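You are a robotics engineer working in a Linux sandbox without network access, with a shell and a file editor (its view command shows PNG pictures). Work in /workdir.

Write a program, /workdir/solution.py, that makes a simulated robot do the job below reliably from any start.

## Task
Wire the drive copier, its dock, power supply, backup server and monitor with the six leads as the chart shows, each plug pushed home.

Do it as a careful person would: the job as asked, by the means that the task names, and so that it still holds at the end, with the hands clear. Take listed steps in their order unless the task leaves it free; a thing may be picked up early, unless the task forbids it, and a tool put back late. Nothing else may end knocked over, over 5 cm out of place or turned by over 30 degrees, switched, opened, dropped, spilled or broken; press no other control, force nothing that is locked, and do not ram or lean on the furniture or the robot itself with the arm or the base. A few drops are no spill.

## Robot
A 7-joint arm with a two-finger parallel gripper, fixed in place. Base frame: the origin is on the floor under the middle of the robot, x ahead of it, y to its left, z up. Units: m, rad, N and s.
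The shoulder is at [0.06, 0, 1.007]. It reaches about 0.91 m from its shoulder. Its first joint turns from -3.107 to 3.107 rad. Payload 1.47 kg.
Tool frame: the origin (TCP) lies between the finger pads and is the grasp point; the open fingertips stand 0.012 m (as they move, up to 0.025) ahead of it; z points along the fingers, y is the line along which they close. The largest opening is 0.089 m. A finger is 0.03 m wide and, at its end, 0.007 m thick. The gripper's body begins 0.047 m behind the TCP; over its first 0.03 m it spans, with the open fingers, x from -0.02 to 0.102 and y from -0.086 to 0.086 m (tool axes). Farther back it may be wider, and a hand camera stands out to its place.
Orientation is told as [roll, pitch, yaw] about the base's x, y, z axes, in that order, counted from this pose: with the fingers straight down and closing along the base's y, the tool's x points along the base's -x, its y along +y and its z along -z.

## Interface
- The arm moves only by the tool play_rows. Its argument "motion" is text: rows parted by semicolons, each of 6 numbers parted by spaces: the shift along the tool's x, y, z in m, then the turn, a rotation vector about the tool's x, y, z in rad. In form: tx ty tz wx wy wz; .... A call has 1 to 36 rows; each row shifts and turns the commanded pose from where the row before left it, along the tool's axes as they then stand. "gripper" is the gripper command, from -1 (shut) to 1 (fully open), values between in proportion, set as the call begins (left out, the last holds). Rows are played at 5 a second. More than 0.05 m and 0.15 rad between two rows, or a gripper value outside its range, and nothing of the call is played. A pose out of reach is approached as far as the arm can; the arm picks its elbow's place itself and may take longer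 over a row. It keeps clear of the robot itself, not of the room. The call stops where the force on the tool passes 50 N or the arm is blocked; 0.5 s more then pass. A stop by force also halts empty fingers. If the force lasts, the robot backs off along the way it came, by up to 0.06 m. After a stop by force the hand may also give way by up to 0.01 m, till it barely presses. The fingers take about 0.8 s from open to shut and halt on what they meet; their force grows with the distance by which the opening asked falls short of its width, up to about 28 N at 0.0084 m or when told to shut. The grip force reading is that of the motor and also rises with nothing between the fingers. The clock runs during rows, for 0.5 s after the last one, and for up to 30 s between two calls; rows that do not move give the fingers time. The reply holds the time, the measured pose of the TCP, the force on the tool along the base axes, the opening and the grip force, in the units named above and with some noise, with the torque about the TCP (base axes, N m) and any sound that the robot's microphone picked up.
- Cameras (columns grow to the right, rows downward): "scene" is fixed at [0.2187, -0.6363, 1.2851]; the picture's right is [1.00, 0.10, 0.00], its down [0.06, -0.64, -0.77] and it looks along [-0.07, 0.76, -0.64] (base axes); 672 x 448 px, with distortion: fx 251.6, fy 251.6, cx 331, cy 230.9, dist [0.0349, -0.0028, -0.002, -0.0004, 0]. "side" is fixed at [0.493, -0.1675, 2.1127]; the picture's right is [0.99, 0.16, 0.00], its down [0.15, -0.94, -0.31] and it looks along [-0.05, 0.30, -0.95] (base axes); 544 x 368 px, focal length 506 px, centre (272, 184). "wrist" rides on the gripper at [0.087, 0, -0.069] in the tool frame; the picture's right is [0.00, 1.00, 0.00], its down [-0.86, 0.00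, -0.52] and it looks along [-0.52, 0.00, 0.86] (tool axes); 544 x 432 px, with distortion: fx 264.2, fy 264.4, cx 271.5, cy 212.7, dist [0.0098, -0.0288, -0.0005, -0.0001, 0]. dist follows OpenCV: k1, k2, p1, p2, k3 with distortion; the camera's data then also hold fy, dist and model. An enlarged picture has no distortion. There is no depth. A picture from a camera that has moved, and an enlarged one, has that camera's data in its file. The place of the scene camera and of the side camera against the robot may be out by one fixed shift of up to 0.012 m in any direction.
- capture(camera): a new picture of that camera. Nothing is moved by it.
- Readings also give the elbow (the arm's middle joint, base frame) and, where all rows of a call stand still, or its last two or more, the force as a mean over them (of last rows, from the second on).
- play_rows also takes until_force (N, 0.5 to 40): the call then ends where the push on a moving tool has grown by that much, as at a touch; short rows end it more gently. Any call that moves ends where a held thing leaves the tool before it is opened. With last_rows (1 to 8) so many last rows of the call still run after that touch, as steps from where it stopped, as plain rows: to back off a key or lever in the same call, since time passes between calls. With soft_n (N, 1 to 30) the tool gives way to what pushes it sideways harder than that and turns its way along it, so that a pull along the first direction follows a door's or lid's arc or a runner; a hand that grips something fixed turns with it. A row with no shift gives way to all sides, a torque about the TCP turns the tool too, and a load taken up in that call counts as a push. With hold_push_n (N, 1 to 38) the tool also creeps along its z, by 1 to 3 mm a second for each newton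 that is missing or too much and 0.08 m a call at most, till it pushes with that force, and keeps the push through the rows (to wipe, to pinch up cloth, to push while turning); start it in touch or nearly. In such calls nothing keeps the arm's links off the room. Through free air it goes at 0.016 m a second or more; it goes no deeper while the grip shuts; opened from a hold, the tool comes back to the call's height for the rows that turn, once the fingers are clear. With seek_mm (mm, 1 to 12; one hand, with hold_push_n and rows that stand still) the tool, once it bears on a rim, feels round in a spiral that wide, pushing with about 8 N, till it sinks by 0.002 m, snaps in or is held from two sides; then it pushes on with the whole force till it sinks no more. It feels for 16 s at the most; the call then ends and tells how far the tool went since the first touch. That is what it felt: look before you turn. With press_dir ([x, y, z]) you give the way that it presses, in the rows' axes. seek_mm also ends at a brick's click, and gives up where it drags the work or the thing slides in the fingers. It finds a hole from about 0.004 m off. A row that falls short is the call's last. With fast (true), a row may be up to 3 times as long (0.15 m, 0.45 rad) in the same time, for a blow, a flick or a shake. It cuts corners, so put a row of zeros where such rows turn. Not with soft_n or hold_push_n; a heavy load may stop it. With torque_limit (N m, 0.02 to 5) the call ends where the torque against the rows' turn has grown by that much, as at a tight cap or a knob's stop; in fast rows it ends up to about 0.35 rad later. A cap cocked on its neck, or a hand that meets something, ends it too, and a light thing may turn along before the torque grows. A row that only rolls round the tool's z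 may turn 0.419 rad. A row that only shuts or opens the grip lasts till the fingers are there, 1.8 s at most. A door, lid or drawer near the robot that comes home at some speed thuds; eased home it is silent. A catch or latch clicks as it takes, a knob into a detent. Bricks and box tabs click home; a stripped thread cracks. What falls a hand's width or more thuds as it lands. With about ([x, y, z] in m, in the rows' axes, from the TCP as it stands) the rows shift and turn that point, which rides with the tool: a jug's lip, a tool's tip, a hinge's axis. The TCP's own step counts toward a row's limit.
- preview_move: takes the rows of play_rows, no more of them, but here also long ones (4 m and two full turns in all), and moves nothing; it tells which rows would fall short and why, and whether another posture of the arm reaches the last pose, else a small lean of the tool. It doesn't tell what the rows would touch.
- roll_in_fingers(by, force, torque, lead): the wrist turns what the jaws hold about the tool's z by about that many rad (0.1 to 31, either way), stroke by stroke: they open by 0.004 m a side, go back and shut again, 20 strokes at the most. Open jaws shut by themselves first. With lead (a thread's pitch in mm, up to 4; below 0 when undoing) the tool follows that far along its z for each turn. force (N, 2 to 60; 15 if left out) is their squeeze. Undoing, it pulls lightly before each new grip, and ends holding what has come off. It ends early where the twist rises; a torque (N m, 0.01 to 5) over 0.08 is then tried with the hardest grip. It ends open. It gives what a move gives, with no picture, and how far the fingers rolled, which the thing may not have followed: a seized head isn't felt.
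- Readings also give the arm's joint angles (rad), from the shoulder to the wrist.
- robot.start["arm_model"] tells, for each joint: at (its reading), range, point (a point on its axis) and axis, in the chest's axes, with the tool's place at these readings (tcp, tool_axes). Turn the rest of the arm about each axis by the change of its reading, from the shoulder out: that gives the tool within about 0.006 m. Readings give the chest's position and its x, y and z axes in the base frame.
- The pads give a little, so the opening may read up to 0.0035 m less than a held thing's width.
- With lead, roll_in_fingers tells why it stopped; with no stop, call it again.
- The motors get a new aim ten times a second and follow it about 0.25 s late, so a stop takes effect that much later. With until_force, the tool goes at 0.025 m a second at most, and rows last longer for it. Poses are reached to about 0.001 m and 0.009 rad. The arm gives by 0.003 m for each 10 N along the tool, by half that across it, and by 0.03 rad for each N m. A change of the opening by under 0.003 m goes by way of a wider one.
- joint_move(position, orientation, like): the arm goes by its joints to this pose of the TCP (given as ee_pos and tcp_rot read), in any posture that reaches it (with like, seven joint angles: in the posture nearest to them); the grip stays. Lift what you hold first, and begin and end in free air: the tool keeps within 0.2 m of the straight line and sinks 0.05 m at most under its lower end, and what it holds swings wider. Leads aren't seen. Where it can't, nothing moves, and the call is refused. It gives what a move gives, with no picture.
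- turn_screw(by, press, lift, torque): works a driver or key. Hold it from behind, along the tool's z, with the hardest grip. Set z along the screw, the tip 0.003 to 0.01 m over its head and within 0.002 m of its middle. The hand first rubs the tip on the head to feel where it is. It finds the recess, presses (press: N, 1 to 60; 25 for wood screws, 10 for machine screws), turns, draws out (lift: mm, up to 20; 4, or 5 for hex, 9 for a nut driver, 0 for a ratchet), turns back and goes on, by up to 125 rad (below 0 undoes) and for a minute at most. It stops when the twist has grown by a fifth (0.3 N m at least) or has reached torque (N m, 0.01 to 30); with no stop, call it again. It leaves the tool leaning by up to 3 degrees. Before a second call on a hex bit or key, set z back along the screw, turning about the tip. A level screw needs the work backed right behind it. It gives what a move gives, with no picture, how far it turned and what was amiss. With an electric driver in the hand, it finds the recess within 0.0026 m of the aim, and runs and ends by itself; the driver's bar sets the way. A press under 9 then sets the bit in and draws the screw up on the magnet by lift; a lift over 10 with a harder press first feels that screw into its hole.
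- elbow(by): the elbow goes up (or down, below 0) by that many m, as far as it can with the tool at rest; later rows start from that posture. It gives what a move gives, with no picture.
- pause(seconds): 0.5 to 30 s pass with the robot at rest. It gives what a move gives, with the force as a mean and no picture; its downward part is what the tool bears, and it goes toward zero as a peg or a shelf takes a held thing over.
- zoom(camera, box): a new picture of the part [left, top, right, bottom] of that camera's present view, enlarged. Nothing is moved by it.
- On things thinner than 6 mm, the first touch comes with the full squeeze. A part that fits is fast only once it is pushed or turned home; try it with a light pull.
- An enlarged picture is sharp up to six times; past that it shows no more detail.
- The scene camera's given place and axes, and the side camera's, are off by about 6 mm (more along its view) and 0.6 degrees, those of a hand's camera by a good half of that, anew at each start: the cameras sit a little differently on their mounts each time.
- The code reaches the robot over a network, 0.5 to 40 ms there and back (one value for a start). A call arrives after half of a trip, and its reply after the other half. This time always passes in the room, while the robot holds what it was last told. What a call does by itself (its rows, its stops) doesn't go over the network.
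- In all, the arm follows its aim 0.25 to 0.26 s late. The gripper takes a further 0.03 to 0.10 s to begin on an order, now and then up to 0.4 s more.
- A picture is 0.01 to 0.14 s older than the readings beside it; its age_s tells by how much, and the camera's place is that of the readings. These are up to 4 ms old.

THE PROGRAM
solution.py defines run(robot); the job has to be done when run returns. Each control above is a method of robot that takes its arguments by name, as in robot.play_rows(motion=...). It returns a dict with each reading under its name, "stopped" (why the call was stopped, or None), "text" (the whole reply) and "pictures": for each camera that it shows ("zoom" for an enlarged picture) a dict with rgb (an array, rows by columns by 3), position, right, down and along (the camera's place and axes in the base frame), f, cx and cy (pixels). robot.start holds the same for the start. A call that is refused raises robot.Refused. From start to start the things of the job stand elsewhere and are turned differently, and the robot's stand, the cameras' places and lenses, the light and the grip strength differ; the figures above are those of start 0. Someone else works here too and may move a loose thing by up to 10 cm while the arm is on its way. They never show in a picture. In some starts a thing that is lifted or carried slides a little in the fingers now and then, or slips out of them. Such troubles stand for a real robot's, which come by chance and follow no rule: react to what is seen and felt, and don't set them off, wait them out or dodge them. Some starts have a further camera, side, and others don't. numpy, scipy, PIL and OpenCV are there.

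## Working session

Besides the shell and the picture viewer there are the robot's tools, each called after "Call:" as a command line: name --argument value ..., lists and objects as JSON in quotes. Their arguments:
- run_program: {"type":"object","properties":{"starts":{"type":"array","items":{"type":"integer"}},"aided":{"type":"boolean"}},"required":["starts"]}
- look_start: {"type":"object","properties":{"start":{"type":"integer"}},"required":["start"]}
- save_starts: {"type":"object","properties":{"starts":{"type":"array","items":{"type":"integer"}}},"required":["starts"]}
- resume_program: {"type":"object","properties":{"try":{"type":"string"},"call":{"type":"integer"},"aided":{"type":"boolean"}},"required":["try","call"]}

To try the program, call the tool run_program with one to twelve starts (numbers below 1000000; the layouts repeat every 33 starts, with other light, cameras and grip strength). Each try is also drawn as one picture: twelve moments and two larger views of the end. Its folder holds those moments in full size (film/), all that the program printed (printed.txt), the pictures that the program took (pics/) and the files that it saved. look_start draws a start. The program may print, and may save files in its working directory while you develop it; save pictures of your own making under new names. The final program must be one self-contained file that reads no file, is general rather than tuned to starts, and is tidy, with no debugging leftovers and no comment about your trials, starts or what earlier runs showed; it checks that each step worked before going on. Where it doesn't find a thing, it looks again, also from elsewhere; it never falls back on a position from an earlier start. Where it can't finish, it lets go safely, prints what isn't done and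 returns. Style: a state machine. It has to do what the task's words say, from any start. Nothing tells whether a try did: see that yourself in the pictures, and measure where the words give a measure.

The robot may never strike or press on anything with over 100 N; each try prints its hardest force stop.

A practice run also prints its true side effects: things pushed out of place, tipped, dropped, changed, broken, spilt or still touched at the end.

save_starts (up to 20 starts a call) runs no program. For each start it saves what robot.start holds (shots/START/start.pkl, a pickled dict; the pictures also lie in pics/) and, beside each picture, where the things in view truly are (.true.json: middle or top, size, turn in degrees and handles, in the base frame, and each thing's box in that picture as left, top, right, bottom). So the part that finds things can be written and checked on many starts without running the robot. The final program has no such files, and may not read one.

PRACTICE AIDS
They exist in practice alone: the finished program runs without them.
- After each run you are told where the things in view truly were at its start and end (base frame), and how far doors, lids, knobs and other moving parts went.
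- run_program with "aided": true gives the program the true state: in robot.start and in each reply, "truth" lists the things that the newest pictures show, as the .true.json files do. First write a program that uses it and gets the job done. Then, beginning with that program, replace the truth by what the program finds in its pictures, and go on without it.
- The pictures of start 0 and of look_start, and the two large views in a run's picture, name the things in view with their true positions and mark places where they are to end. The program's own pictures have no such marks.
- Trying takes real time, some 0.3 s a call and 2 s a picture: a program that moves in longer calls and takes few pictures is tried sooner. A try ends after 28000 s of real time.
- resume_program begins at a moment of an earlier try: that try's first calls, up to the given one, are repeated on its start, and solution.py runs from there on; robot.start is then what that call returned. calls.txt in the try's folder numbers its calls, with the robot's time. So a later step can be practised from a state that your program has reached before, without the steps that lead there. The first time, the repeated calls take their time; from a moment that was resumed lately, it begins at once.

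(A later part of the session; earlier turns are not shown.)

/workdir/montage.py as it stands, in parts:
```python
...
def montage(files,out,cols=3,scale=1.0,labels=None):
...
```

View /workdir/v/a.png

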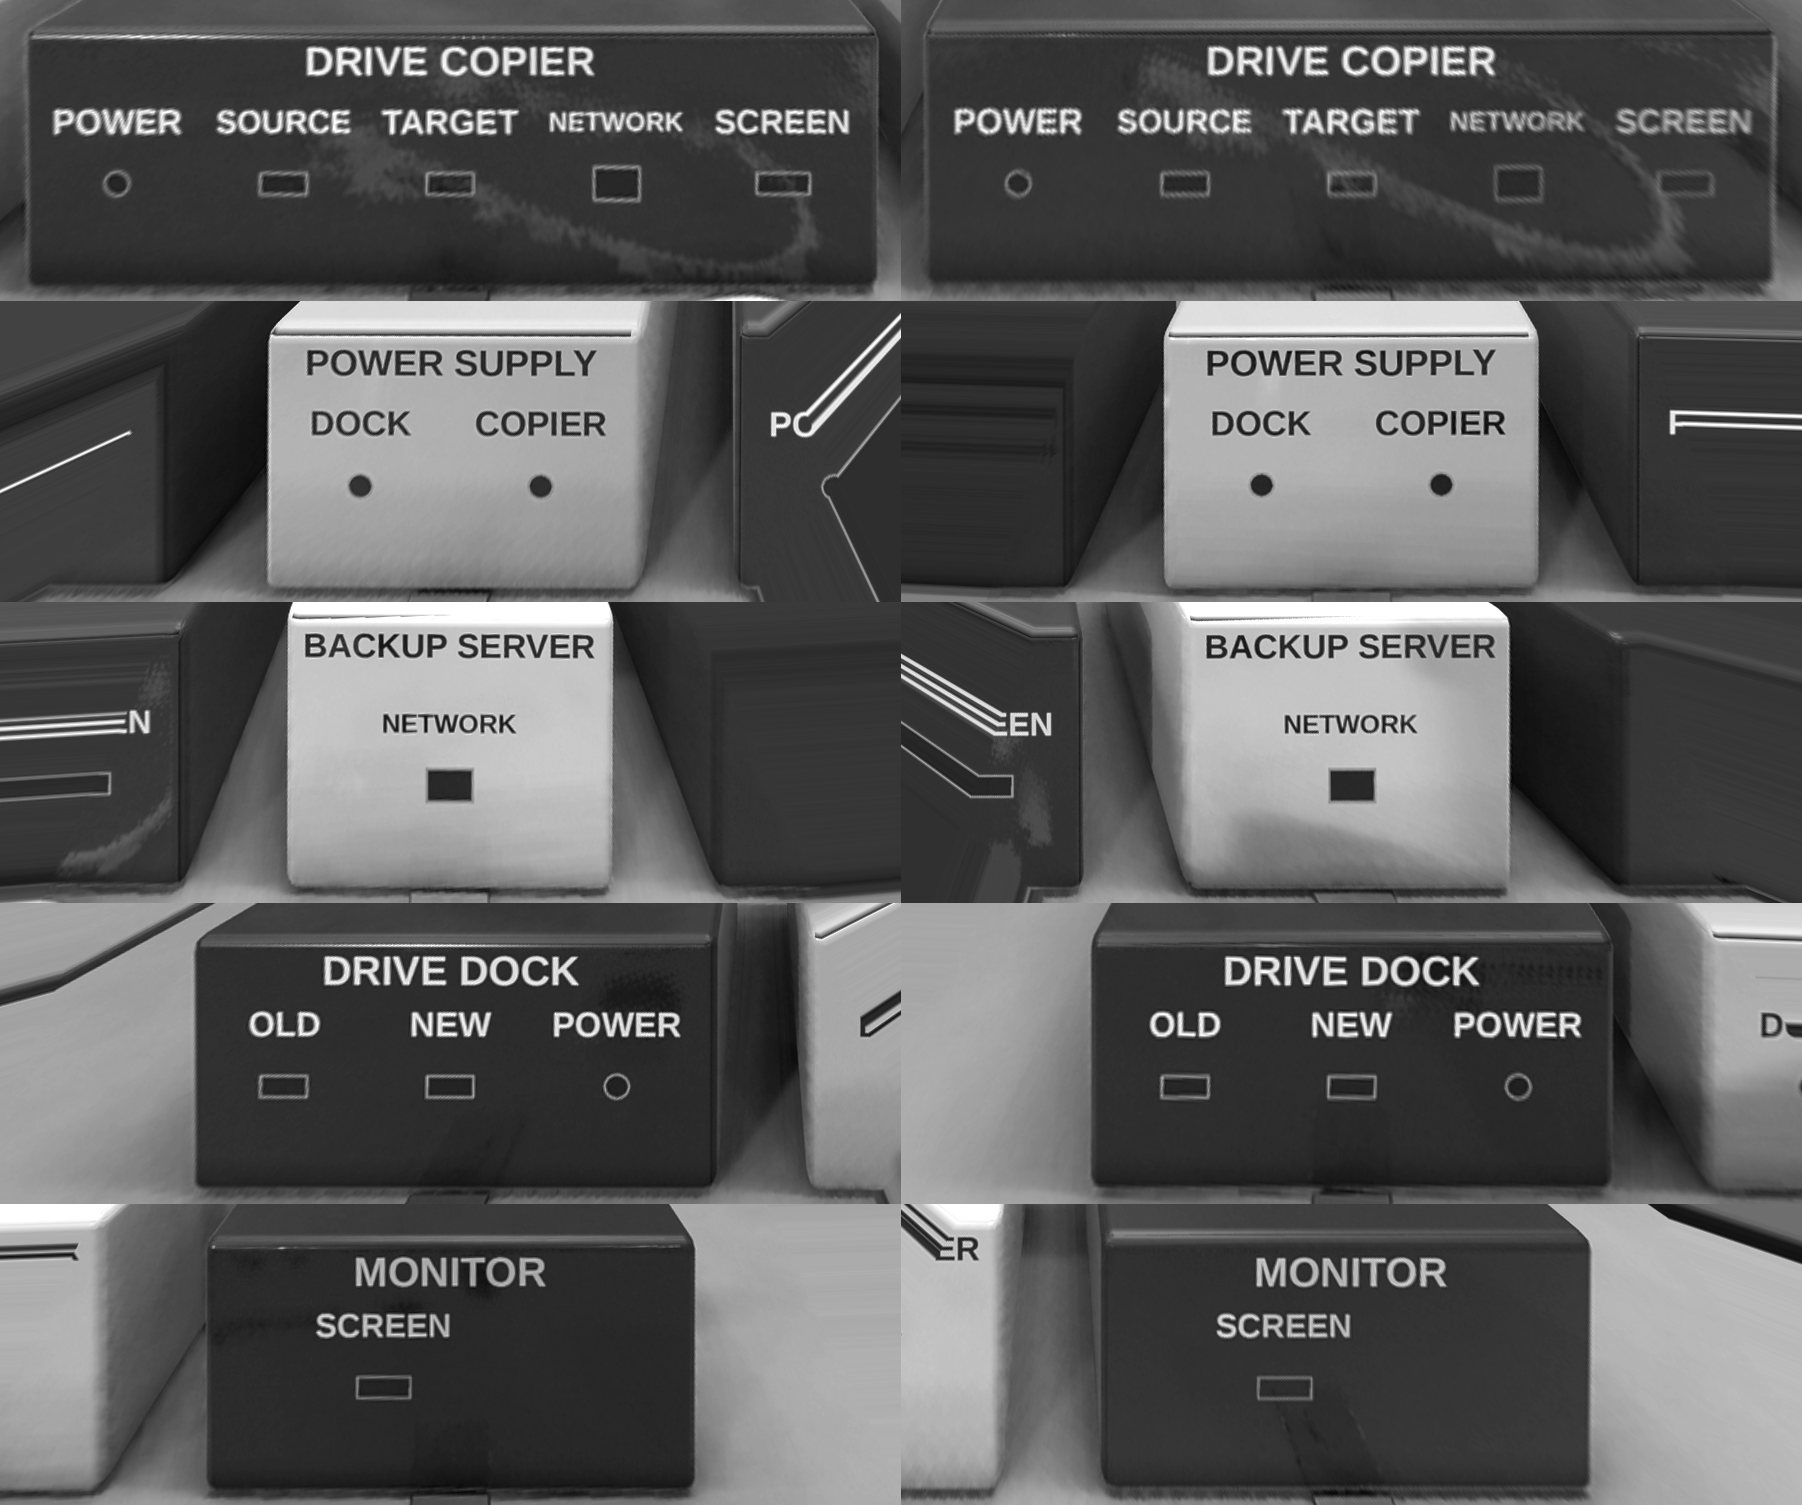

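```bash
cd /workdir; ls; ls src runs v | head -100; wc -l src/*; cat src/a_core.py
```

```text
geo.py
kin.py
layouts.pkl
layouts.py
montage.py
pics
runs
shots
solution.py
src
start0
t_bench.py
v
x_base.py
runs:
003_start0
004_start0
005_start0
006_start0
006_start1
006_start10
006_start15
006_start2
006_start25
006_start27
006_start3
006_start30
006_start4

src:
a_core.py
b_bench.py
x_survey.py

v:
a.png
b.png
c.png
  160 src/a_core.py
  175 src/b_bench.py
   87 src/x_survey.py
  422 total
import cv2
import numpy as np
from scipy.optimize import least_squares
from scipy.spatial.transform import Rotation

UP = np.array([0.0, 0.0, 1.0])
deg = np.radians


# ---------------------------------------------------------------- geometry

def turn(vector):
    """The rotation matrix of a rotation vector."""
    return cv2.Rodrigues(np.asarray(vector, float))[0]


def turn_vector(matrix):
    return Rotation.from_matrix(matrix).as_rotvec()


def wrap(angle):
    return (angle + np.pi) % (2 * np.pi) - np.pi


def heading(yaw):
    return np.array([np.cos(yaw), np.sin(yaw), 0.0])


def yaw_of(vector):
    return np.arctan2(vector[1], vector[0])


def level_axes(yaw):
    """Columns: ahead, left, up."""
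    return turn(UP * yaw)


def hand_axes(yaw, tilt=0.0, roll=0.0):
    """Tool axes with the camera's side toward yaw and the fingers swung that way by tilt."""
    return level_axes(yaw) @ turn([roll, 0, 0]) @ turn([0, -tilt, 0]) @ np.diag([1.0, -1.0, -1.0])


TOOL_AT_ZERO = np.diag([-1.0, 1.0, -1.0])


def axes_of_reading(angles):
    return Rotation.from_euler("xyz", angles).as_matrix() @ TOOL_AT_ZERO


def reading_of_axes(axes):
    return Rotation.from_matrix(axes @ TOOL_AT_ZERO).as_euler("xyz")


class View:
    """A picture with its camera. mount is the camera's shift and turn against its given place."""

    def __init__(self, picture, mount=None):
        self.rgb = np.ascontiguousarray(picture["rgb"])
        self.size = np.array(self.rgb.shape[1::-1])
        self.focal = np.array([picture["f"], picture.get("fy", picture["f"])], float)
        self.centre = np.array([picture["cx"], picture["cy"]], float)
        self.dist = np.array(picture.get("dist", np.zeros(5)), float)
        self.given_origin = np.array(picture["position"], float)
        u, _, vt = np.linalg.svd(np.array([picture[k] for k in ("right", "down", "along")], float).T)
        self.given_axes = u @ vt
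        self.set_mount(np.zeros(6) if mount is None else mount)

    def set_mount(self, mount):
        self.origin = self.given_origin + self.given_axes @ mount[:3]
        self.axes = self.given_axes @ turn(mount[3:])

    def project(self, points):
        """Pixels of points; those behind the camera or far off its axis land outside the picture."""
        local = (np.asarray(points) - self.origin) @ self.axes
        depth = np.maximum(local[..., 2], 1e-6)
        x, y = local[..., 0] / depth, local[..., 1] / depth
        if self.dist.any():
            k1, k2, p1, p2, k3 = self.dist
            r2 = np.minimum(x * x + y * y, 2.7)
            gain = 1 + r2 * (k1 + r2 * (k2 + r2 * k3))
            xy = np.clip(x * y, -2.7, 2.7)
            x, y = (x * gain + 2 * p1 * xy + p2 * (r2 + 2 * np.minimum(x * x, 2.7)),
                    y * gain + 2 * p2 * xy + p1 * (r2 + 2 * np.minimum(y * y, 2.7)))
        return np.clip(np.stack([x, y], -1) * self.focal + self.centre, -9999, 9999)

    def rays(self, pixels):
        flat = (np.asarray(pixels, float).reshape(-1, 1, 2) - self.centre) / self.focal
        if self.dist.any():
            flat = cv2.undistortPoints(flat, np.eye(3), self.dist)
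        return np.c_[flat[:, 0], np.ones(len(flat))] @ self.axes.T

    def on_plane(self, pixels, point, normal):
        rays = self.rays(pixels)
        return self.origin + rays * ((point - self.origin) @ normal / (rays @ normal))[:, None]

    def shows(self, pixels, margin=0):
        return ((pixels >= margin) & (pixels <= self.size - 1 - margin)).all(-1)

    def sample(self, points, image=None):
        """The picture at a grid of points, and which of them it shows."""
        pixels = self.project(points).astype(np.float32)
        image = self.rgb if image is None else image
        values = cv2.remap(image, pixels, None, cv2.INTER_LINEAR, borderMode=cv2.BORDER_REPLICATE)
        return values, self.shows(pixels)


def grid(origin, across, down):
    """Points origin + across[j] + down[i]."""
    return origin + down[:, None, :] + across[None, :, :]


class Chain:
    """The arm's kinematics, to choose postures and to tell what is within reach."""

    def __init__(self, start):
        model, chest = start["arm_model"], np.array(start["chest position"])
        self.at, self.range = np.array(model["at"]), np.array(model["range"])
        self.points = np.array(model["point"]) + chest
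        self.directions = np.array([a / np.linalg.norm(a) for a in model["axis"]])
        self.tcp, self.tool_axes = np.array(model["tcp"]) + chest, np.array(model["tool_axes"]).T
        self.shoulder = self.points[1]

    def forward(self, joints):
        """TCP, tool axes, and each joint's point and axis."""
        rotation, shift, points, directions = np.eye(3), np.zeros(3), [], []
        for point, direction, change in zip(self.points, self.directions, joints - self.at):
            points.append(rotation @ point + shift)
            directions.append(rotation @ direction)
            step = turn(direction * change)
            shift = shift + rotation @ (point - step @ point)
            rotation = rotation @ step
        return rotation @ self.tcp + shift, rotation @ self.tool_axes, np.array(points), np.array(directions)

    def solve(self, position, axes, joints, margin=0.08):
        """Joint angles for a pose, searched from joints on, or None."""
        joints = np.array(joints, float)
        low, high = self.range[:, 0] + margin, self.range[:, 1] - margin
        for _ in range(70):
            tcp, tool, points, directions = self.forward(joints)
            error = np.r_[position - tcp, 0.3 * turn_vector(axes @ tool.T)]
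            if np.linalg.norm(error) < 3e-4:
                return joints
            jacobian = np.r_[np.cross(directions, tcp - points).T, 0.3 * directions.T]
            for _ in range(2):
                step = jacobian.T @ np.linalg.solve(jacobian @ jacobian.T + 1e-4 * np.eye(6), error)
                jacobian[:, (joints <= low) & (step < 0) | (joints >= high) & (step > 0)] = 0
            joints = np.clip(joints + step * min(1.0, 0.3 / max(np.abs(step).max(), 1e-9)), low, high)
        return None

    def posture(self, position, axes, ahead):
        """An elbow-up posture for a pose. The hand gets there from the yaw ahead by the shorter turn."""
        bearing = yaw_of(position - 0.247 * axes[:, 2] - self.shoulder)
        yaw = yaw_of(np.cross(UP, axes[:, 1]))
        twist = wrap(bearing - ahead) - wrap(yaw - ahead)
        for swing in (0.0, 0.5, -0.5, 1.0, -1.0):
            seed = [bearing - swing, 0.4, swing, 1.9, 0.0, 0.8, np.clip(twist, -2.9, 2.9)]
            joints = self.solve(position, axes, seed)
            if joints is not None and self.forward(joints)[2][3, 2] > self.shoulder[2] - 0.02:
                return joints
        return None
```

```bash
cd /workdir; cat src/x_survey.py; cat src/b_bench.py; cat t_bench.py; cat montage.py
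```

```text
import pickle,time
np.set_printoptions(suppress=True,linewidth=200,precision=4)
class Arm:
    def __init__(s,robot):
        s.r=robot; s.note(robot.start); s.log=[]; s.chain=Chain(robot.start)
    def note(s,r):
        s.last=r; s.p=np.array(r['ee_pos']); s.R=axes_of_reading(r['tcp_rot']); return r
    def rows(s,p,R,step=0.045,tn=0.14):
        w=turn_vector(s.R.T@R)
        n=max(1,int(np.ceil(max(np.linalg.norm(p-s.p)/step,np.linalg.norm(w)/tn))))
        out=[];Rc=s.R.copy()
        for i in range(n):
            out.append(np.r_[Rc.T@(p-s.p)/n,w/n]); Rc=Rc@turn(w/n)
        return out
    def play(s,rows,**k):
        for i in range(0,len(rows),36):
            r=s.note(s.r.play_rows(motion='; '.join(' '.join('%.6f'%v for v in x) for x in rows[i:i+36]),**k))
        return r
    def say(s,tag,p=None,R=None):
        r=s.last
        extra=[l for l in r['text'].split('\n') if l.split(':')[0] not in ('time','ee_pos','tcp_rot','force','ft_torque','width','grip_force','joint angles','elbow','chest position','chest axes') and 'joints allow' not in l]
        print(tag,'t',r['time'],*(() if p is None else ('err mm',np.round((s.p-p)*1e3,1),np.round(turn_vector(R.T@s.R),3))),r['stopped'],'F',r['force'],'T',r['ft_torque'],'w',r['width'],r['grip_force'],'q',np.round(r['joint angles'],2),extra)
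    def go(s,p,R,step=0.045,still=0,tag='go',**k):
        p=np.array(p,float)
        r=s.play(s.rows(p,R,step)+[np.zeros(6)]*still,**k)
        s.say(tag,p,R)
        return r
    def jump(s,p,R,like):
        s.note(s.r.joint_move(position=list(map(float,p)),orientation=list(map(float,reading_of_axes(R))),like=list(map(float,like)))); s.say('jump',p,R); print('like',like)
    def pic(s,tag,box=None,camera='wrist'):
        r=s.r.capture(camera=camera) if box is None else s.r.zoom(camera=camera,box=[int(b) for b in box])
        p=list(r['pictures'].values())[0]
        s.log.append((tag,p,s.p.copy(),s.R.copy()))
        return View(p)
    def save(s): pickle.dump(s.log,open('log.pkl','wb'))
    def cam(s):
        v=View(s.r.start['pictures']['wrist']); R0=axes_of_reading(s.r.start['tcp_rot'])
        t=R0.T@(v.origin-s.r.start['ee_pos']); C=R0.T@v.axes
        v.origin=s.p+s.R@t; v.axes=s.R@C
        return v,t
    def zoom(s,tag,pts,margin=4):
        v,_=s.cam(); px=v.project(pts); lo=px.min(0)-margin;hi=px.max(0)+margin
        lo=np.clip(lo,0,v.size-20);hi=np.clip(hi,lo+20,v.size)
        return s.pic(tag,np.r_[lo,hi])
COPIER=np.array([0.11,0.255,0.076])
def blue_blobs(view):
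    hsv=cv2.cvtColor(cv2.GaussianBlur(view.rgb,(0,0),1.0),cv2.COLOR_RGB2HSV)
    m=cv2.inRange(hsv,(98,85,22),(122,255,255))
    m=cv2.morphologyEx(m,cv2.MORPH_CLOSE,np.ones((3,3)))
    return sorted(cv2.findContours(m,cv2.RETR_EXTERNAL,cv2.CHAIN_APPROX_NONE)[0],key=cv2.contourArea,reverse=True)
def rough(views,shoulder):
    best=None
    for v in views:
        for c in blue_blobs(v)[:4]:
            if cv2.contourArea(c)<60: continue
            p=v.on_plane(c[:,0].mean(0),0.79*UP,UP)[0]
            area=cv2.contourArea(c)*((p-v.origin)@v.axes[:,2]/v.focal[0])**2
            if np.linalg.norm((p-shoulder)[:2])<0.9 and (p-v.origin)@v.axes[:,2]>0 and (best is None or area>best[0]): best=(area,p)
    return best
def fit_box(view,guess):
    c=blue_blobs(view)[0][:,0]
    dirs=np.stack([np.cos(np.arange(32)*np.pi/16),np.sin(np.arange(32)*np.pi/16)])
    h=(c@dirs).max(0)
    corners=np.array([[a,b,z] for a in(0,1) for b in(-.5,.5) for z in(0,1)])*COPIER
    def res(x): return (view.project(x[:3]+corners@level_axes(x[3]).T)@dirs).max(0)-h
    return min((least_squares(res,np.r_[guess[:3],guess[3]+d],loss='soft_l1',x_scale=[.01,.01,.01,.1]) for d in(0,.5,-.5)),key=lambda r:r.cost)
def run(robot):
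    A=Arm(robot)
    area,c=rough([View(p) for p in robot.start['pictures'].values()],A.chain.shoulder)
    yaw=yaw_of(c-A.chain.shoulder);_,t=A.cam()
    print('rough',area,c,t)
    R=hand_axes(yaw,deg(35)); p=c-0.2*heading(yaw)+0.33*UP-R@t
    A.jump(p,R,A.chain.posture(p,R,yaw)); A.go(p,R,still=1,gripper=-0.2)
    v=A.pic('over')
    r=fit_box(v,np.r_[c-0.05*heading(yaw)-0.05*UP,yaw]); print('box',r.x,r.cost)
    C=np.r_[r.x[:2],0.74];yaw=r.x[3];n=heading(yaw);u=np.cross(n,UP)
    k=0
    for name,du,w in [('dock',-0.38,0.155),('supply',-0.21,0.11),('copier',0,0.22),('server',0.205,0.1),('monitor',0.36,0.15)]:
        T=C+du*u+0.04*UP
        b=np.clip(wrap(yaw_of(T-A.chain.shoulder)-yaw),-deg(15),deg(15))
        for side in (1,-1):
            tilt,el=((68,38),(48,48))[(k+k//2)%2];k+=1
            az=yaw+b+side*deg(18);R=hand_axes(az,deg(tilt))
            p=T+0.215*(-np.cos(deg(el))*heading(az)+np.sin(deg(el))*UP)-R@t
            A.go(p,R,still=2,tag=name)
            A.zoom(name,np.array([T+a*(w/2+0.02)*u+z*UP for a in(-1,1) for z in(-0.055,0.05)]))
    A.save()


# ---------------------------------------------------------------- the devices and their sockets

SOCKET_HEIGHT = 0.030
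BOX_HEIGHT = 0.076
RIM = 0.0008
HOLES = {"usb": (0.0130, 0.0055), "barrel": (0.0060, 0.0060), "network": (0.0128, 0.0090), "video": (0.0150, 0.0055)}

# Left to right as seen from the front: usual place along the row from the copier's middle, width,
# depth, whether the front is dark, and the sockets with their kind and place from the front's middle.
DEVICES = {
    "dock": (-0.380, 0.155, 0.110, True,
             {"OLD": ("usb", -0.050), "NEW": ("usb", 0.0), "POWER": ("barrel", 0.050)}),
    "supply": (-0.210, 0.110, 0.110, False, {"DOCK": ("barrel", -0.027), "COPIER": ("barrel", 0.027)}),
    "copier": (0.0, 0.255, 0.110, True,
               {"POWER": ("barrel", -0.100), "SOURCE": ("usb", -0.050), "TARGET": ("usb", 0.0),
                "NETWORK": ("network", 0.050), "SCREEN": ("video", 0.100)}),
    "server": (0.205, 0.100, 0.110, False, {"NETWORK": ("network", 0.0)}),
    "monitor": (0.365, 0.150, 0.110, True, {"SCREEN": ("video", -0.020)}),
}


class Device:
    """A box on the bench. foot is the middle of its front's lower edge; yaw points into the front."""

    def __init__(self, name, foot, yaw):
        self.name, self.foot, self.yaw = name, np.array(foot), yaw
        _, self.width, self.depth, self.dark, self.sockets = DEVICES[name]
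        self.views = []

    @property
    def inward(self):
        return heading(self.yaw)

    @property
    def right(self):
        return heading(self.yaw - np.pi / 2)

    def socket(self, label):
        return self.foot + self.sockets[label][1] * self.right + SOCKET_HEIGHT * UP

    def patch(self, view, middle, half, pitch):
        """The front around a point as seen square on, in the colour that reflections spoil least."""
        across, down = (np.arange(-round(h / pitch), round(h / pitch) + 1)[:, None] * pitch for h in half)
        rgb, shown = view.sample(grid(middle, across * self.right, -down * UP))
        return rgb.min(2).astype(np.float32), shown


def hole_distance(kind, pitch, reach):
    """Over a small grid: the distance out from a hole's edge, and the nearest of its four sides."""
    half = np.array(HOLES[kind]) / 2
    x, y = np.meshgrid(*(np.arange(-round((h + reach) / pitch), round((h + reach) / pitch) + 1) * pitch for h in half))
    dx, dy = np.abs(x) - half[0], np.abs(y) - half[1]
    out = np.hypot(x, y) - half[0] if kind == "barrel" else np.maximum(dx, dy)
    return out, np.where(dx > dy, x > 0, 2 + (y > 0))


def socket_score(image, kind, dark, pitch):
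    """How much the weakest side of a socket's rim stands out, for each place in a picture of a front."""
    out, sides = hole_distance(kind, pitch, 0.003)
    image = np.log(image + 20)
    score = np.inf
    for side in range(4):
        def band(low, high):
            kernel = ((out >= low) & (out < high) & (sides == side)).astype(np.float32)
            return cv2.filter2D(image, -1, kernel / kernel.sum())
        rim = band(0, RIM + 0.0002)
        score = np.minimum(score, rim - band(-0.002, -0.0007))
        if dark:
            score = np.minimum(score, rim - band(RIM + 0.0007, RIM + 0.002))
    return score


def search_front(device, reach):
    """Moves the device to where its row of sockets shows best in its views; gives the score."""
    pitch, slack = 0.0004, np.ones((13, 13))
    foot, yaw, best = device.foot, device.yaw, (0.0, device.foot, device.yaw)
    for device.yaw in yaw + deg([0] if len(device.sockets) == 1 else [-5, -2.5, 0, 2.5, 5]):
        for depth in np.arange(-reach, reach + 0.001, 0.005):
            middle = foot + depth * device.inward + SOCKET_HEIGHT * UP
            scores = []
            for view in device.views:
                image, shown = device.patch(view, middle, (device.width / 2 + reach, 0.016), pitch)
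                maps = {kind: cv2.dilate(socket_score(image, kind, device.dark, pitch) * shown, slack)
                        for kind, _ in device.sockets.values()}
                scores += [np.roll(maps[kind], -round(place / pitch), 1) for kind, place in device.sockets.values()]
            total = cv2.GaussianBlur(np.min(scores, 0) + 0.3 * np.mean(scores, 0), (0, 0), 3)
            row, column = np.array(total.shape) // 2
            span = round(reach / pitch)
            _, score, _, (x, y) = cv2.minMaxLoc(total[row - 20:row + 21, column - span:column + span + 1])
            if score > best[0]:
                shift = (x - span) * device.right - (y - 20) * UP
                best = (score, foot + depth * device.inward + pitch * shift, device.yaw)
    score, device.foot, device.yaw = best
    return score


def best_match(image, template):
    """The template's offset from the image's middle in pixels, and how alike they are there."""
    match = cv2.matchTemplate(image, template, cv2.TM_CCOEFF_NORMED)
    _, likeness, _, (x, y) = cv2.minMaxLoc(match)
    if not (0 < x < match.shape[1] - 1 and 0 < y < match.shape[0] - 1):
        return np.zeros(2), 0.0
    fine = [(a - c) / (2 * min(a - 2 * b + c, -1e-9)) for a, b, c in (match[y, x - 1:x + 2], match[y - 1:y + 2, x])]
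    return np.array([x, y]) + fine - (np.array(match.shape[::-1]) - 1) / 2, likeness


def detail(image, sigma):
    return image - cv2.GaussianBlur(image, (0, 0), sigma)


def sight_socket(device, label, view, reach):
    """The pixel of a socket's middle, or None."""
    pitch, kind = 0.00015, device.sockets[label][0]
    out, _ = hole_distance(kind, pitch, 0.003)
    drawn = np.clip(out / pitch + 0.5, 0, 1) - device.dark * 0.9 * np.clip((out - RIM) / pitch + 0.5, 0, 1)
    template = detail(cv2.GaussianBlur(drawn.astype(np.float32), (0, 0), 2.5), 10)
    middle = device.socket(label)
    image, shown = device.patch(view, middle, np.array(HOLES[kind]) / 2 + 0.003 + reach, pitch)
    offset, likeness = best_match(detail(image, 10), template)
    if likeness < 0.5 or shown.mean() < 0.8:
        return None
    return view.project(middle + pitch * (offset[0] * device.right - offset[1] * UP))


def sight_lettering(device, first, second):
    """Pairs of pixels at which two views show the same bit of the lettering on a front."""
    pitch, half, pairs = 0.00025, np.array([0.009, 0.007]), []
    for height in (0.048, 0.063):
        for place in np.arange(-device.width / 2 + 0.016, device.width / 2 - 0.015, 0.017):
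            middle = device.foot + place * device.right + height * UP
            template, shown = device.patch(first, middle, half, pitch)
            image, also = device.patch(second, middle, half + 0.004, pitch)
            if not (shown.all() and also.all()) or np.diff(template, axis=1).std() < 2.5:
                continue
            offset, likeness = best_match(detail(image, 6), detail(template, 6))
            if likeness > 0.8:
                moved = middle + pitch * (offset[0] * device.right - offset[1] * UP)
                pairs.append((first.project(middle), second.project(moved)))
    return np.array(pairs).reshape(-1, 2, 2)


def adjust(devices, mount, reach):
    """Fits the devices' places, the bench's height and the camera's mount to all views of the fronts.

    Gives the mount and, for each device, the misses of its sockets in metres (infinite if unseen).
    """
    sights, ties = [], []
    for device in devices:
        sights += [(device, label, view, sight_socket(device, label, view, reach))
                   for view in device.views for label in device.sockets]
        ties += [(device, a, b, sight_lettering(device, a, b)) for a, b in zip(device.views, device.views[1:])]
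    yaws = np.array([device.yaw for device in devices])

    def miss(device, label, view, pixel):
        return view.on_plane(pixel, device.foot, device.inward)[0] - device.socket(label)

    def residuals(x):
        for device, (px, py, yaw) in zip(devices, x[7:].reshape(-1, 3)):
            device.foot, device.yaw = np.array([px, py, x[6]]), yaw
            for view in device.views:
                view.set_mount(x[:6])
        errors = [miss(*sight) / 0.0001 for sight in sights if sight[3] is not None]
        errors += [(a.on_plane(pairs[:, 0], device.foot, device.inward)
                    - b.on_plane(pairs[:, 1], device.foot, device.inward)).ravel() / 0.0002
                   for device, a, b, pairs in ties if len(pairs)]
        return np.concatenate(errors + [x[:3] / 0.004, x[3:6] / 0.008, (x[9::3] - yaws) / 0.1])

    start = np.r_[mount, np.median([d.foot[2] for d in devices]), np.ravel([[*d.foot[:2], d.yaw] for d in devices])]
    x = least_squares(residuals, start, loss="soft_l1", x_scale=0.01, max_nfev=40).x
    residuals(x)
    misses = {device.name: [np.inf if s[3] is None else np.linalg.norm(miss(*s)) for s in sights if s[0] is device]
              for device in devices}
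    return x[:6], misses
import sys,pickle,re,time
exec(open('src/a_core.py').read()+open('src/b_bench.py').read())
from montage import montage
np.set_printoptions(suppress=True,linewidth=200,precision=4)
def load(run):
    L=pickle.load(open(f'runs/{run}/log.pkl','rb'))
    b=[float(x) for x in re.search(r'box \[(.*?)\]',open(f'runs/{run}/printed.txt').read()).group(1).split()]
    devs=[]
    for name in ['copier','supply','server','dock','monitor']:
        if devs: 
            c=devs[0];d=Device(name,c.foot+DEVICES[name][0]*c.right,c.yaw)
        else: d=Device(name,np.r_[b[:2],0.74],b[3])
        d.views=[View(p) for tag,p,_,_ in L if tag==name]
        sc=search_front(d,0.03);print(name,'%.2f'%sc,d.foot,np.degrees(d.yaw).round(1),end=' | ')
        devs.append(d)
        if name=='copier': adjust(devs,np.zeros(6),0.004); [v.set_mount(np.zeros(6)) for v in d.views]
    print()
    m=np.zeros(6)
    for reach in(0.005,0.003,0.002):
        m,miss=adjust(devs,m,reach)
    print('mount',m*1e3,'z',devs[0].foot[2],{k:np.round(np.array(v)*1e3,2).tolist() for k,v in miss.items()})
    return devs,m,L
if __name__=='__main__':
    for run in sys.argv[1:]:
        t=time.time();devs,m,L=load(run);print(time.time()-t)
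        ims=[]
        for d in devs:
            for v in d.views:
                ims.append(np.clip(d.patch(v,d.foot+0.04*UP,(0.135 if d.name=='copier' else 0.135,0.045),0.0003)[0]*1.3,0,255).astype(np.uint8)[...,None].repeat(3,2))
        montage(ims,'v/a.png',2)
import sys,cv2,numpy as np
def montage(files,out,cols=3,scale=1.0,labels=None):
    ims=[cv2.imread(f) if isinstance(f,str) else f for f in files]
    ims=[cv2.resize(i,None,fx=scale,fy=scale,interpolation=cv2.INTER_CUBIC if scale>1 else cv2.INTER_AREA) for i in ims]
    h=max(i.shape[0] for i in ims);w=max(i.shape[1] for i in ims)
    rows=(len(ims)+cols-1)//cols
    M=np.zeros((rows*h,cols*w,3),np.uint8)
    for k,i in enumerate(ims):
        i=i.copy()
        if labels: cv2.putText(i,str(labels[k]),(4,16),0,0.55,(0,255,255),1)
        M[k//cols*h:k//cols*h+i.shape[0],k%cols*w:k%cols*w+i.shape[1]]=i
    cv2.imwrite(out,M)
```

View /workdir/start0/pics/000_side.png

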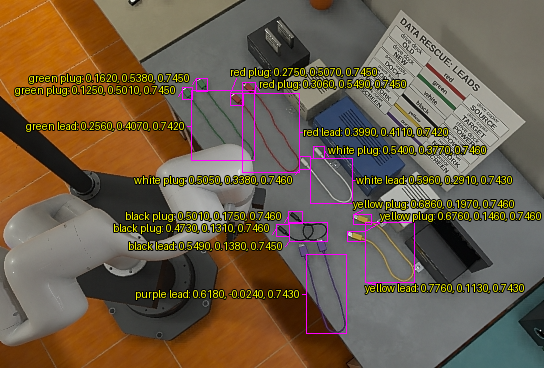

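View /workdir/start0/pics/000_scene.png

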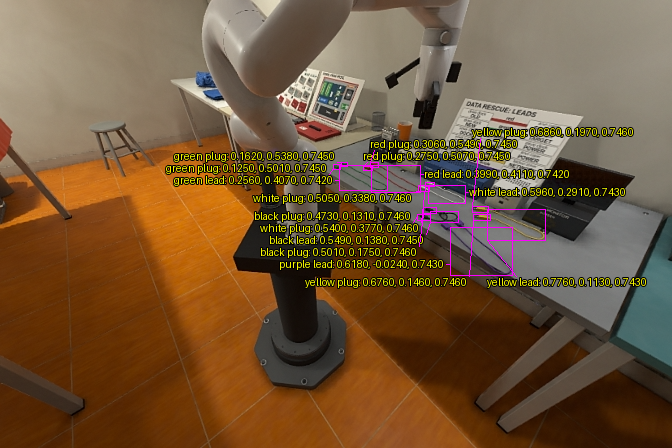

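```bash
cd /workdir; ls runs/006_start0/pics | head -30; cat runs/006_start0/printed.txt | cut -c1-250; python3 -c "
from montage import montage
import glob
f=sorted(glob.glob('runs/006_start0/pics/*.png'))
print(f)
montage([x for x in f if 'zoom' in x],'v/a.png',3)
"; cat shots/0/pics/000_side.true.json | head -c 3000
```

```text
000_scene.json
000_scene.png
000_side.json
000_side.png
000_wrist.json
000_wrist.png
003_wrist.json
003_wrist.png
006_zoom.json
006_zoom.png
008_zoom.json
008_zoom.png
010_zoom.json
010_zoom.png
013_zoom.json
013_zoom.png
015_zoom.json
015_zoom.png
017_zoom.json
017_zoom.png
020_zoom.json
020_zoom.png
022_zoom.json
022_zoom.png
024_zoom.json
024_zoom.png
027_zoom.json
027_zoom.png
rough 0.03172581721053365 [0.645  0.3634 0.79  ] [ 0.0865 -0.0005 -0.07  ]
jump t 3.5 err mm [ 0.1  0.7 -0.3] [0.004 0.    0.002] None F [0.0, 0.0, -0.3] T [-0.01, 0.02, -0.02] w 0.0889 0.1 q [ 0.57 -0.43 -0.01  2.58 -0.    0.38  0.  ] []
like [ 0.5545 -0.4305  0.0003  2.5838  0.0019  0.3776 -0.0027]
go t 4.5 err mm [-0.  -0.4  0.6] [-0.002 -0.004 -0.004] None F [-0.2, 0.4, 0.2] T [-0.03, -0.01, 0.03] w 0.0361 0.1 q [ 0.56 -0.43 -0.01  2.58 -0.01  0.39  0.01] []
box [0.6065 0.3623 0.7462 0.7335] 94.91220760193131
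dock t 7.4 err mm [ 0.8  0.8 -1.4] [-0.004 -0.002  0.001] None F [0.0, 0.9, 0.2] T [0.0, 0.01, 0.02] w 0.0361 0.0 q [ 1.52  0.97 -0.63  2.28 -0.34 -1.33  0.51] ['mean force: [0.02, 0.32, -0.12]']
dock t 9.6 err mm [-1.2 -1.1  0.8] [0.004 0.003 0.   ] None F [1.4, -0.4, -0.7] T [0.01, 0.04, -0.03] w 0.0361 0.0 q [ 2.41  0.81 -0.94  2.27  0.73 -0.17  0.38] ['mean force: [0.49, -0.25, -0.32]']
supply t 11.7 err mm [ 3.  -1.1  2.3] [-0.004 -0.002 -0.001] None F [-0.4, 0.4, -0.2] T [0.0, -0.01, 0.0] w 0.0361 0.2 q [ 0.96  0.5  -0.53  2.4  -1.04 -0.83  0.52] ['mean force: [-0.6, -0.17, 0.25]']
supply t 13.9 err mm [-1.7  1.3 -0.7] [0.006 0.002 0.001] None F [0.8, -0.4, -0.3] T [0.03, 0.02, -0.01] w 0.0361 0.1 q [ 1.64  0.83 -0.34  2.43  0.69 -1.09  0.27] ['mean force: [0.23, -0.01, 0.3]']
copier t 16.2 err mm [-0.4 -2.2 -1.7] [-0.004 -0.002 -0.   ] None F [-0.2, -0.6, -1.0] T [0.0, 0.03, 0.04] w 0.0361 0.0 q [ 0.87  1.03 -0.71  2.32 -0.56 -1.55  0.49] ['mean force: [0.01, 0.16, 0.16]']
copier t 18.4 err mm [-0.4  1.4  2.1] [ 0.004  0.    -0.001] None F [1.1, 0.5, -0.6] T [-0.03, 0.02, 0.02] w 0.0361 0.1 q [ 1.78  0.56 -0.89  2.58  0.37 -0.45  0.44] ['mean force: [0.41, -0.41, -0.28]']
server t 20.8 err mm [-0.4 -0.5 -0.4] [-0.005 -0.004  0.   ] None F [0.4, -0.1, -0.2] T [0.0, -0.03, -0.04] w 0.0361 0.1 q [ 0.31  0.78 -0.6   1.9  -1.36 -0.98  0.85] ['mean force: [-0.07, 0.01, 0.11]']
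server t 22.9 err mm [-0.3  1.1  2. ] [0.006 0.002 0.003] None F [-0.6, -0.4, 0.3] T [-0.02, 0.03, -0.02] w 0.0361 0.1 q [ 0.88  0.87 -0.45  2.35  0.25 -1.1   0.37] ['mean force: [0.13, 0.02, 0.18]']
monitor t 25.1 err mm [-1.7 -0.5 -1.2] [-0.004 -0.004  0.003] None F [0.2, 0.0, -0.2] T [0.01, 0.0, 0.03] w 0.0361 0.0 q [-0.1   1.39 -0.58  0.99 -1.11 -1.28  1.  ] ['mean force: [0.3, -0.18, -0.24]']
monitor t 27.3 err mm [ 0.4 -0.3  0.3] [-0.001  0.    -0.001] None F [-0.4, -0.5, -0.4] T [-0.04, 0.01, -0.01] w 0.0361 0.1 q [ 0.57  0.73 -0.72  2.05 -0.81 -0.58  0.97] ['mean force: [-0.19, 0.14, -0.44]']
['runs/006_start0/pics/000_scene.png', 'runs/006_start0/pics/000_side.png', 'runs/006_start0/pics/000_wrist.png', 'runs/006_start0/pics/003_wrist.png', 'runs/006_start0/pics/006_zoom.png', 'runs/006_start0/pics/008_zoom.png', 'runs/006_start0/pics/010_zoom.png', 'runs/006_start0/pics/013_zoom.png', 'runs/006_start0/pics/015_zoom.png', 'runs/006_start0/pics/017_zoom.png', 'runs/006_start0/pics/020_zoom.png', 'runs/006_start0/pics/022_zoom.png', 'runs/006_start0/pics/024_zoom.png', 'runs/006_start0/pics/027_zoom.png']
{"time_s": 0.0, "things": [{"name": "red lead", "centre": [0.399, 0.411, 0.742], "corners": [[0.465, 0.305, 0.742], [0.489, 0.33, 0.742], [0.323, 0.536, 0.745], [0.293, 0.494, 0.745]], "top_z": 0.746, "box": [242, 93, 299, 172]}, {"name": "red plug", "centre": [0.275, 0.507, 0.745], "size": [0.017, 0.011, 0.047], "yaw": 54.0, "tilt": 90, "foot_top_z": [0.74, 0.751], "box": [230, 93, 243, 105]}, {"name": "red plug", "centre": [0.306, 0.549, 0.745], "size": [0.017, 0.011, 0.047], "yaw": 54.0, "tilt": 90, "foot_top_z": [0.74, 0.751], "box": [242, 82, 255, 93]}, {"name": "green lead", "centre": [0.256, 0.407, 0.742], "corners": [[0.14, 0.486, 0.745], [0.326, 0.312, 0.742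], [0.354, 0.336, 0.742], [0.177, 0.523, 0.745]], "top_z": 0.746, "box": [191, 90, 254, 160]}, {"name": "green plug", "centre": [0.125, 0.501, 0.745], "size": [0.017, 0.011, 0.047], "yaw": 45.0, "tilt": 90, "foot_top_z": [0.74, 0.751], "box": [182, 87, 192, 99]}, {"name": "green plug", "centre": [0.162, 0.538, 0.745], "size": [0.017, 0.011, 0.047], "yaw": 45.0, "tilt": 90, "foot_top_z": [0.74, 0.751], "box": [196, 78, 207, 91]}, {"name": "white lead", "centre": [0.596, 0.291, 0.743], "corners": [[0.521, 0.323, 0.746], [0.627, 0.239, 0.742], [0.651, 0.261, 0.742], [0.556, 0.362, 0.746]], "top_z": 0.746, "box": [310, 158, 352, 203]}, {"name": "white plug", "centre": [0.505, 0.338, 0.746], "size": [0.012, 0.012, 0.048], "yaw": 48.0, "tilt": 90, "foot_top_z": [0.74, 0.752], "box": [299, 156, 310, 169]}, {"name": "white plug", "centre": [0.54, 0.377, 0.746], "size": [0.012, 0.012, 0.048], "yaw": 48.0, "tilt": 90, "foot_top_z": [0.74, 0.752], "box": [313, 146, 324, 158]}, {"name": "black lead", "centre": [0.549, 0.138, 0.745], "corners": [[0.491, 0.119, 0.746], [0.587, 0.134, 0.742], [0.587, 0.164, 0.742], [0.519, 0.163, 0.746]], "top_z": 0.752, "box": [289, 222, 327, 241]}, {"name": "black plug", "centre": [0.473, 0.131, 0.746], "size": [0.012, 0.012, 0.048], "yaw": 58.0, "tilt": 90, "foot_top_z": [0.74, 0.752], "box": [276, 224, 289, 236]}, {"name": "black plug", "centre": [0.501, 0.175, 0.746], "size": [0.012, 0.012, 0.048], "yaw": 58.0, "tilt": 90, "foot_top_z": [0.74, 0.752], "box": [288, 211, 302, 223]}, {"name": "yellow lead", "centre": [0.776, 0.113, 0.743], "corners": [[0.699, 0.141, 0.746], [0.812, 0.046, 0.742], [0.84, 0.076, 0.742], [0.709, 0.192, 0.746]], "top_z": 0.747, "box": [365, 222, 414, 282]}, {"name": "yellow plug", "centre": [0.676, 0.146, 0.746], "size":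 [0.015, 0.013, 0.051], "yaw": 79.0, "tilt": 90, "foot_top_z": [0.74, 0.753], "box": [347, 231, 365, 241]}, {"name": "yellow plug", "centre": [0.686, 0.197, 0.746], "size": [0.015, 0.013, 0.051], "yaw": 79.0, "tilt": 90, "foot_top_z": [0.74, 0.753], "box": [353, 214, 371, 224]}, {"name": "purple lead", "centre": [0.618, -0.024, 0.743], "corners": [[0.64, -0.114, 0.742], [0.673, -0.099, 0.742], [0.596, 0.085, 0.746], [0.548, 0.063, 0.746]], "top_z": 0.746, "box": [306, 254, 346, 333]}]}
```

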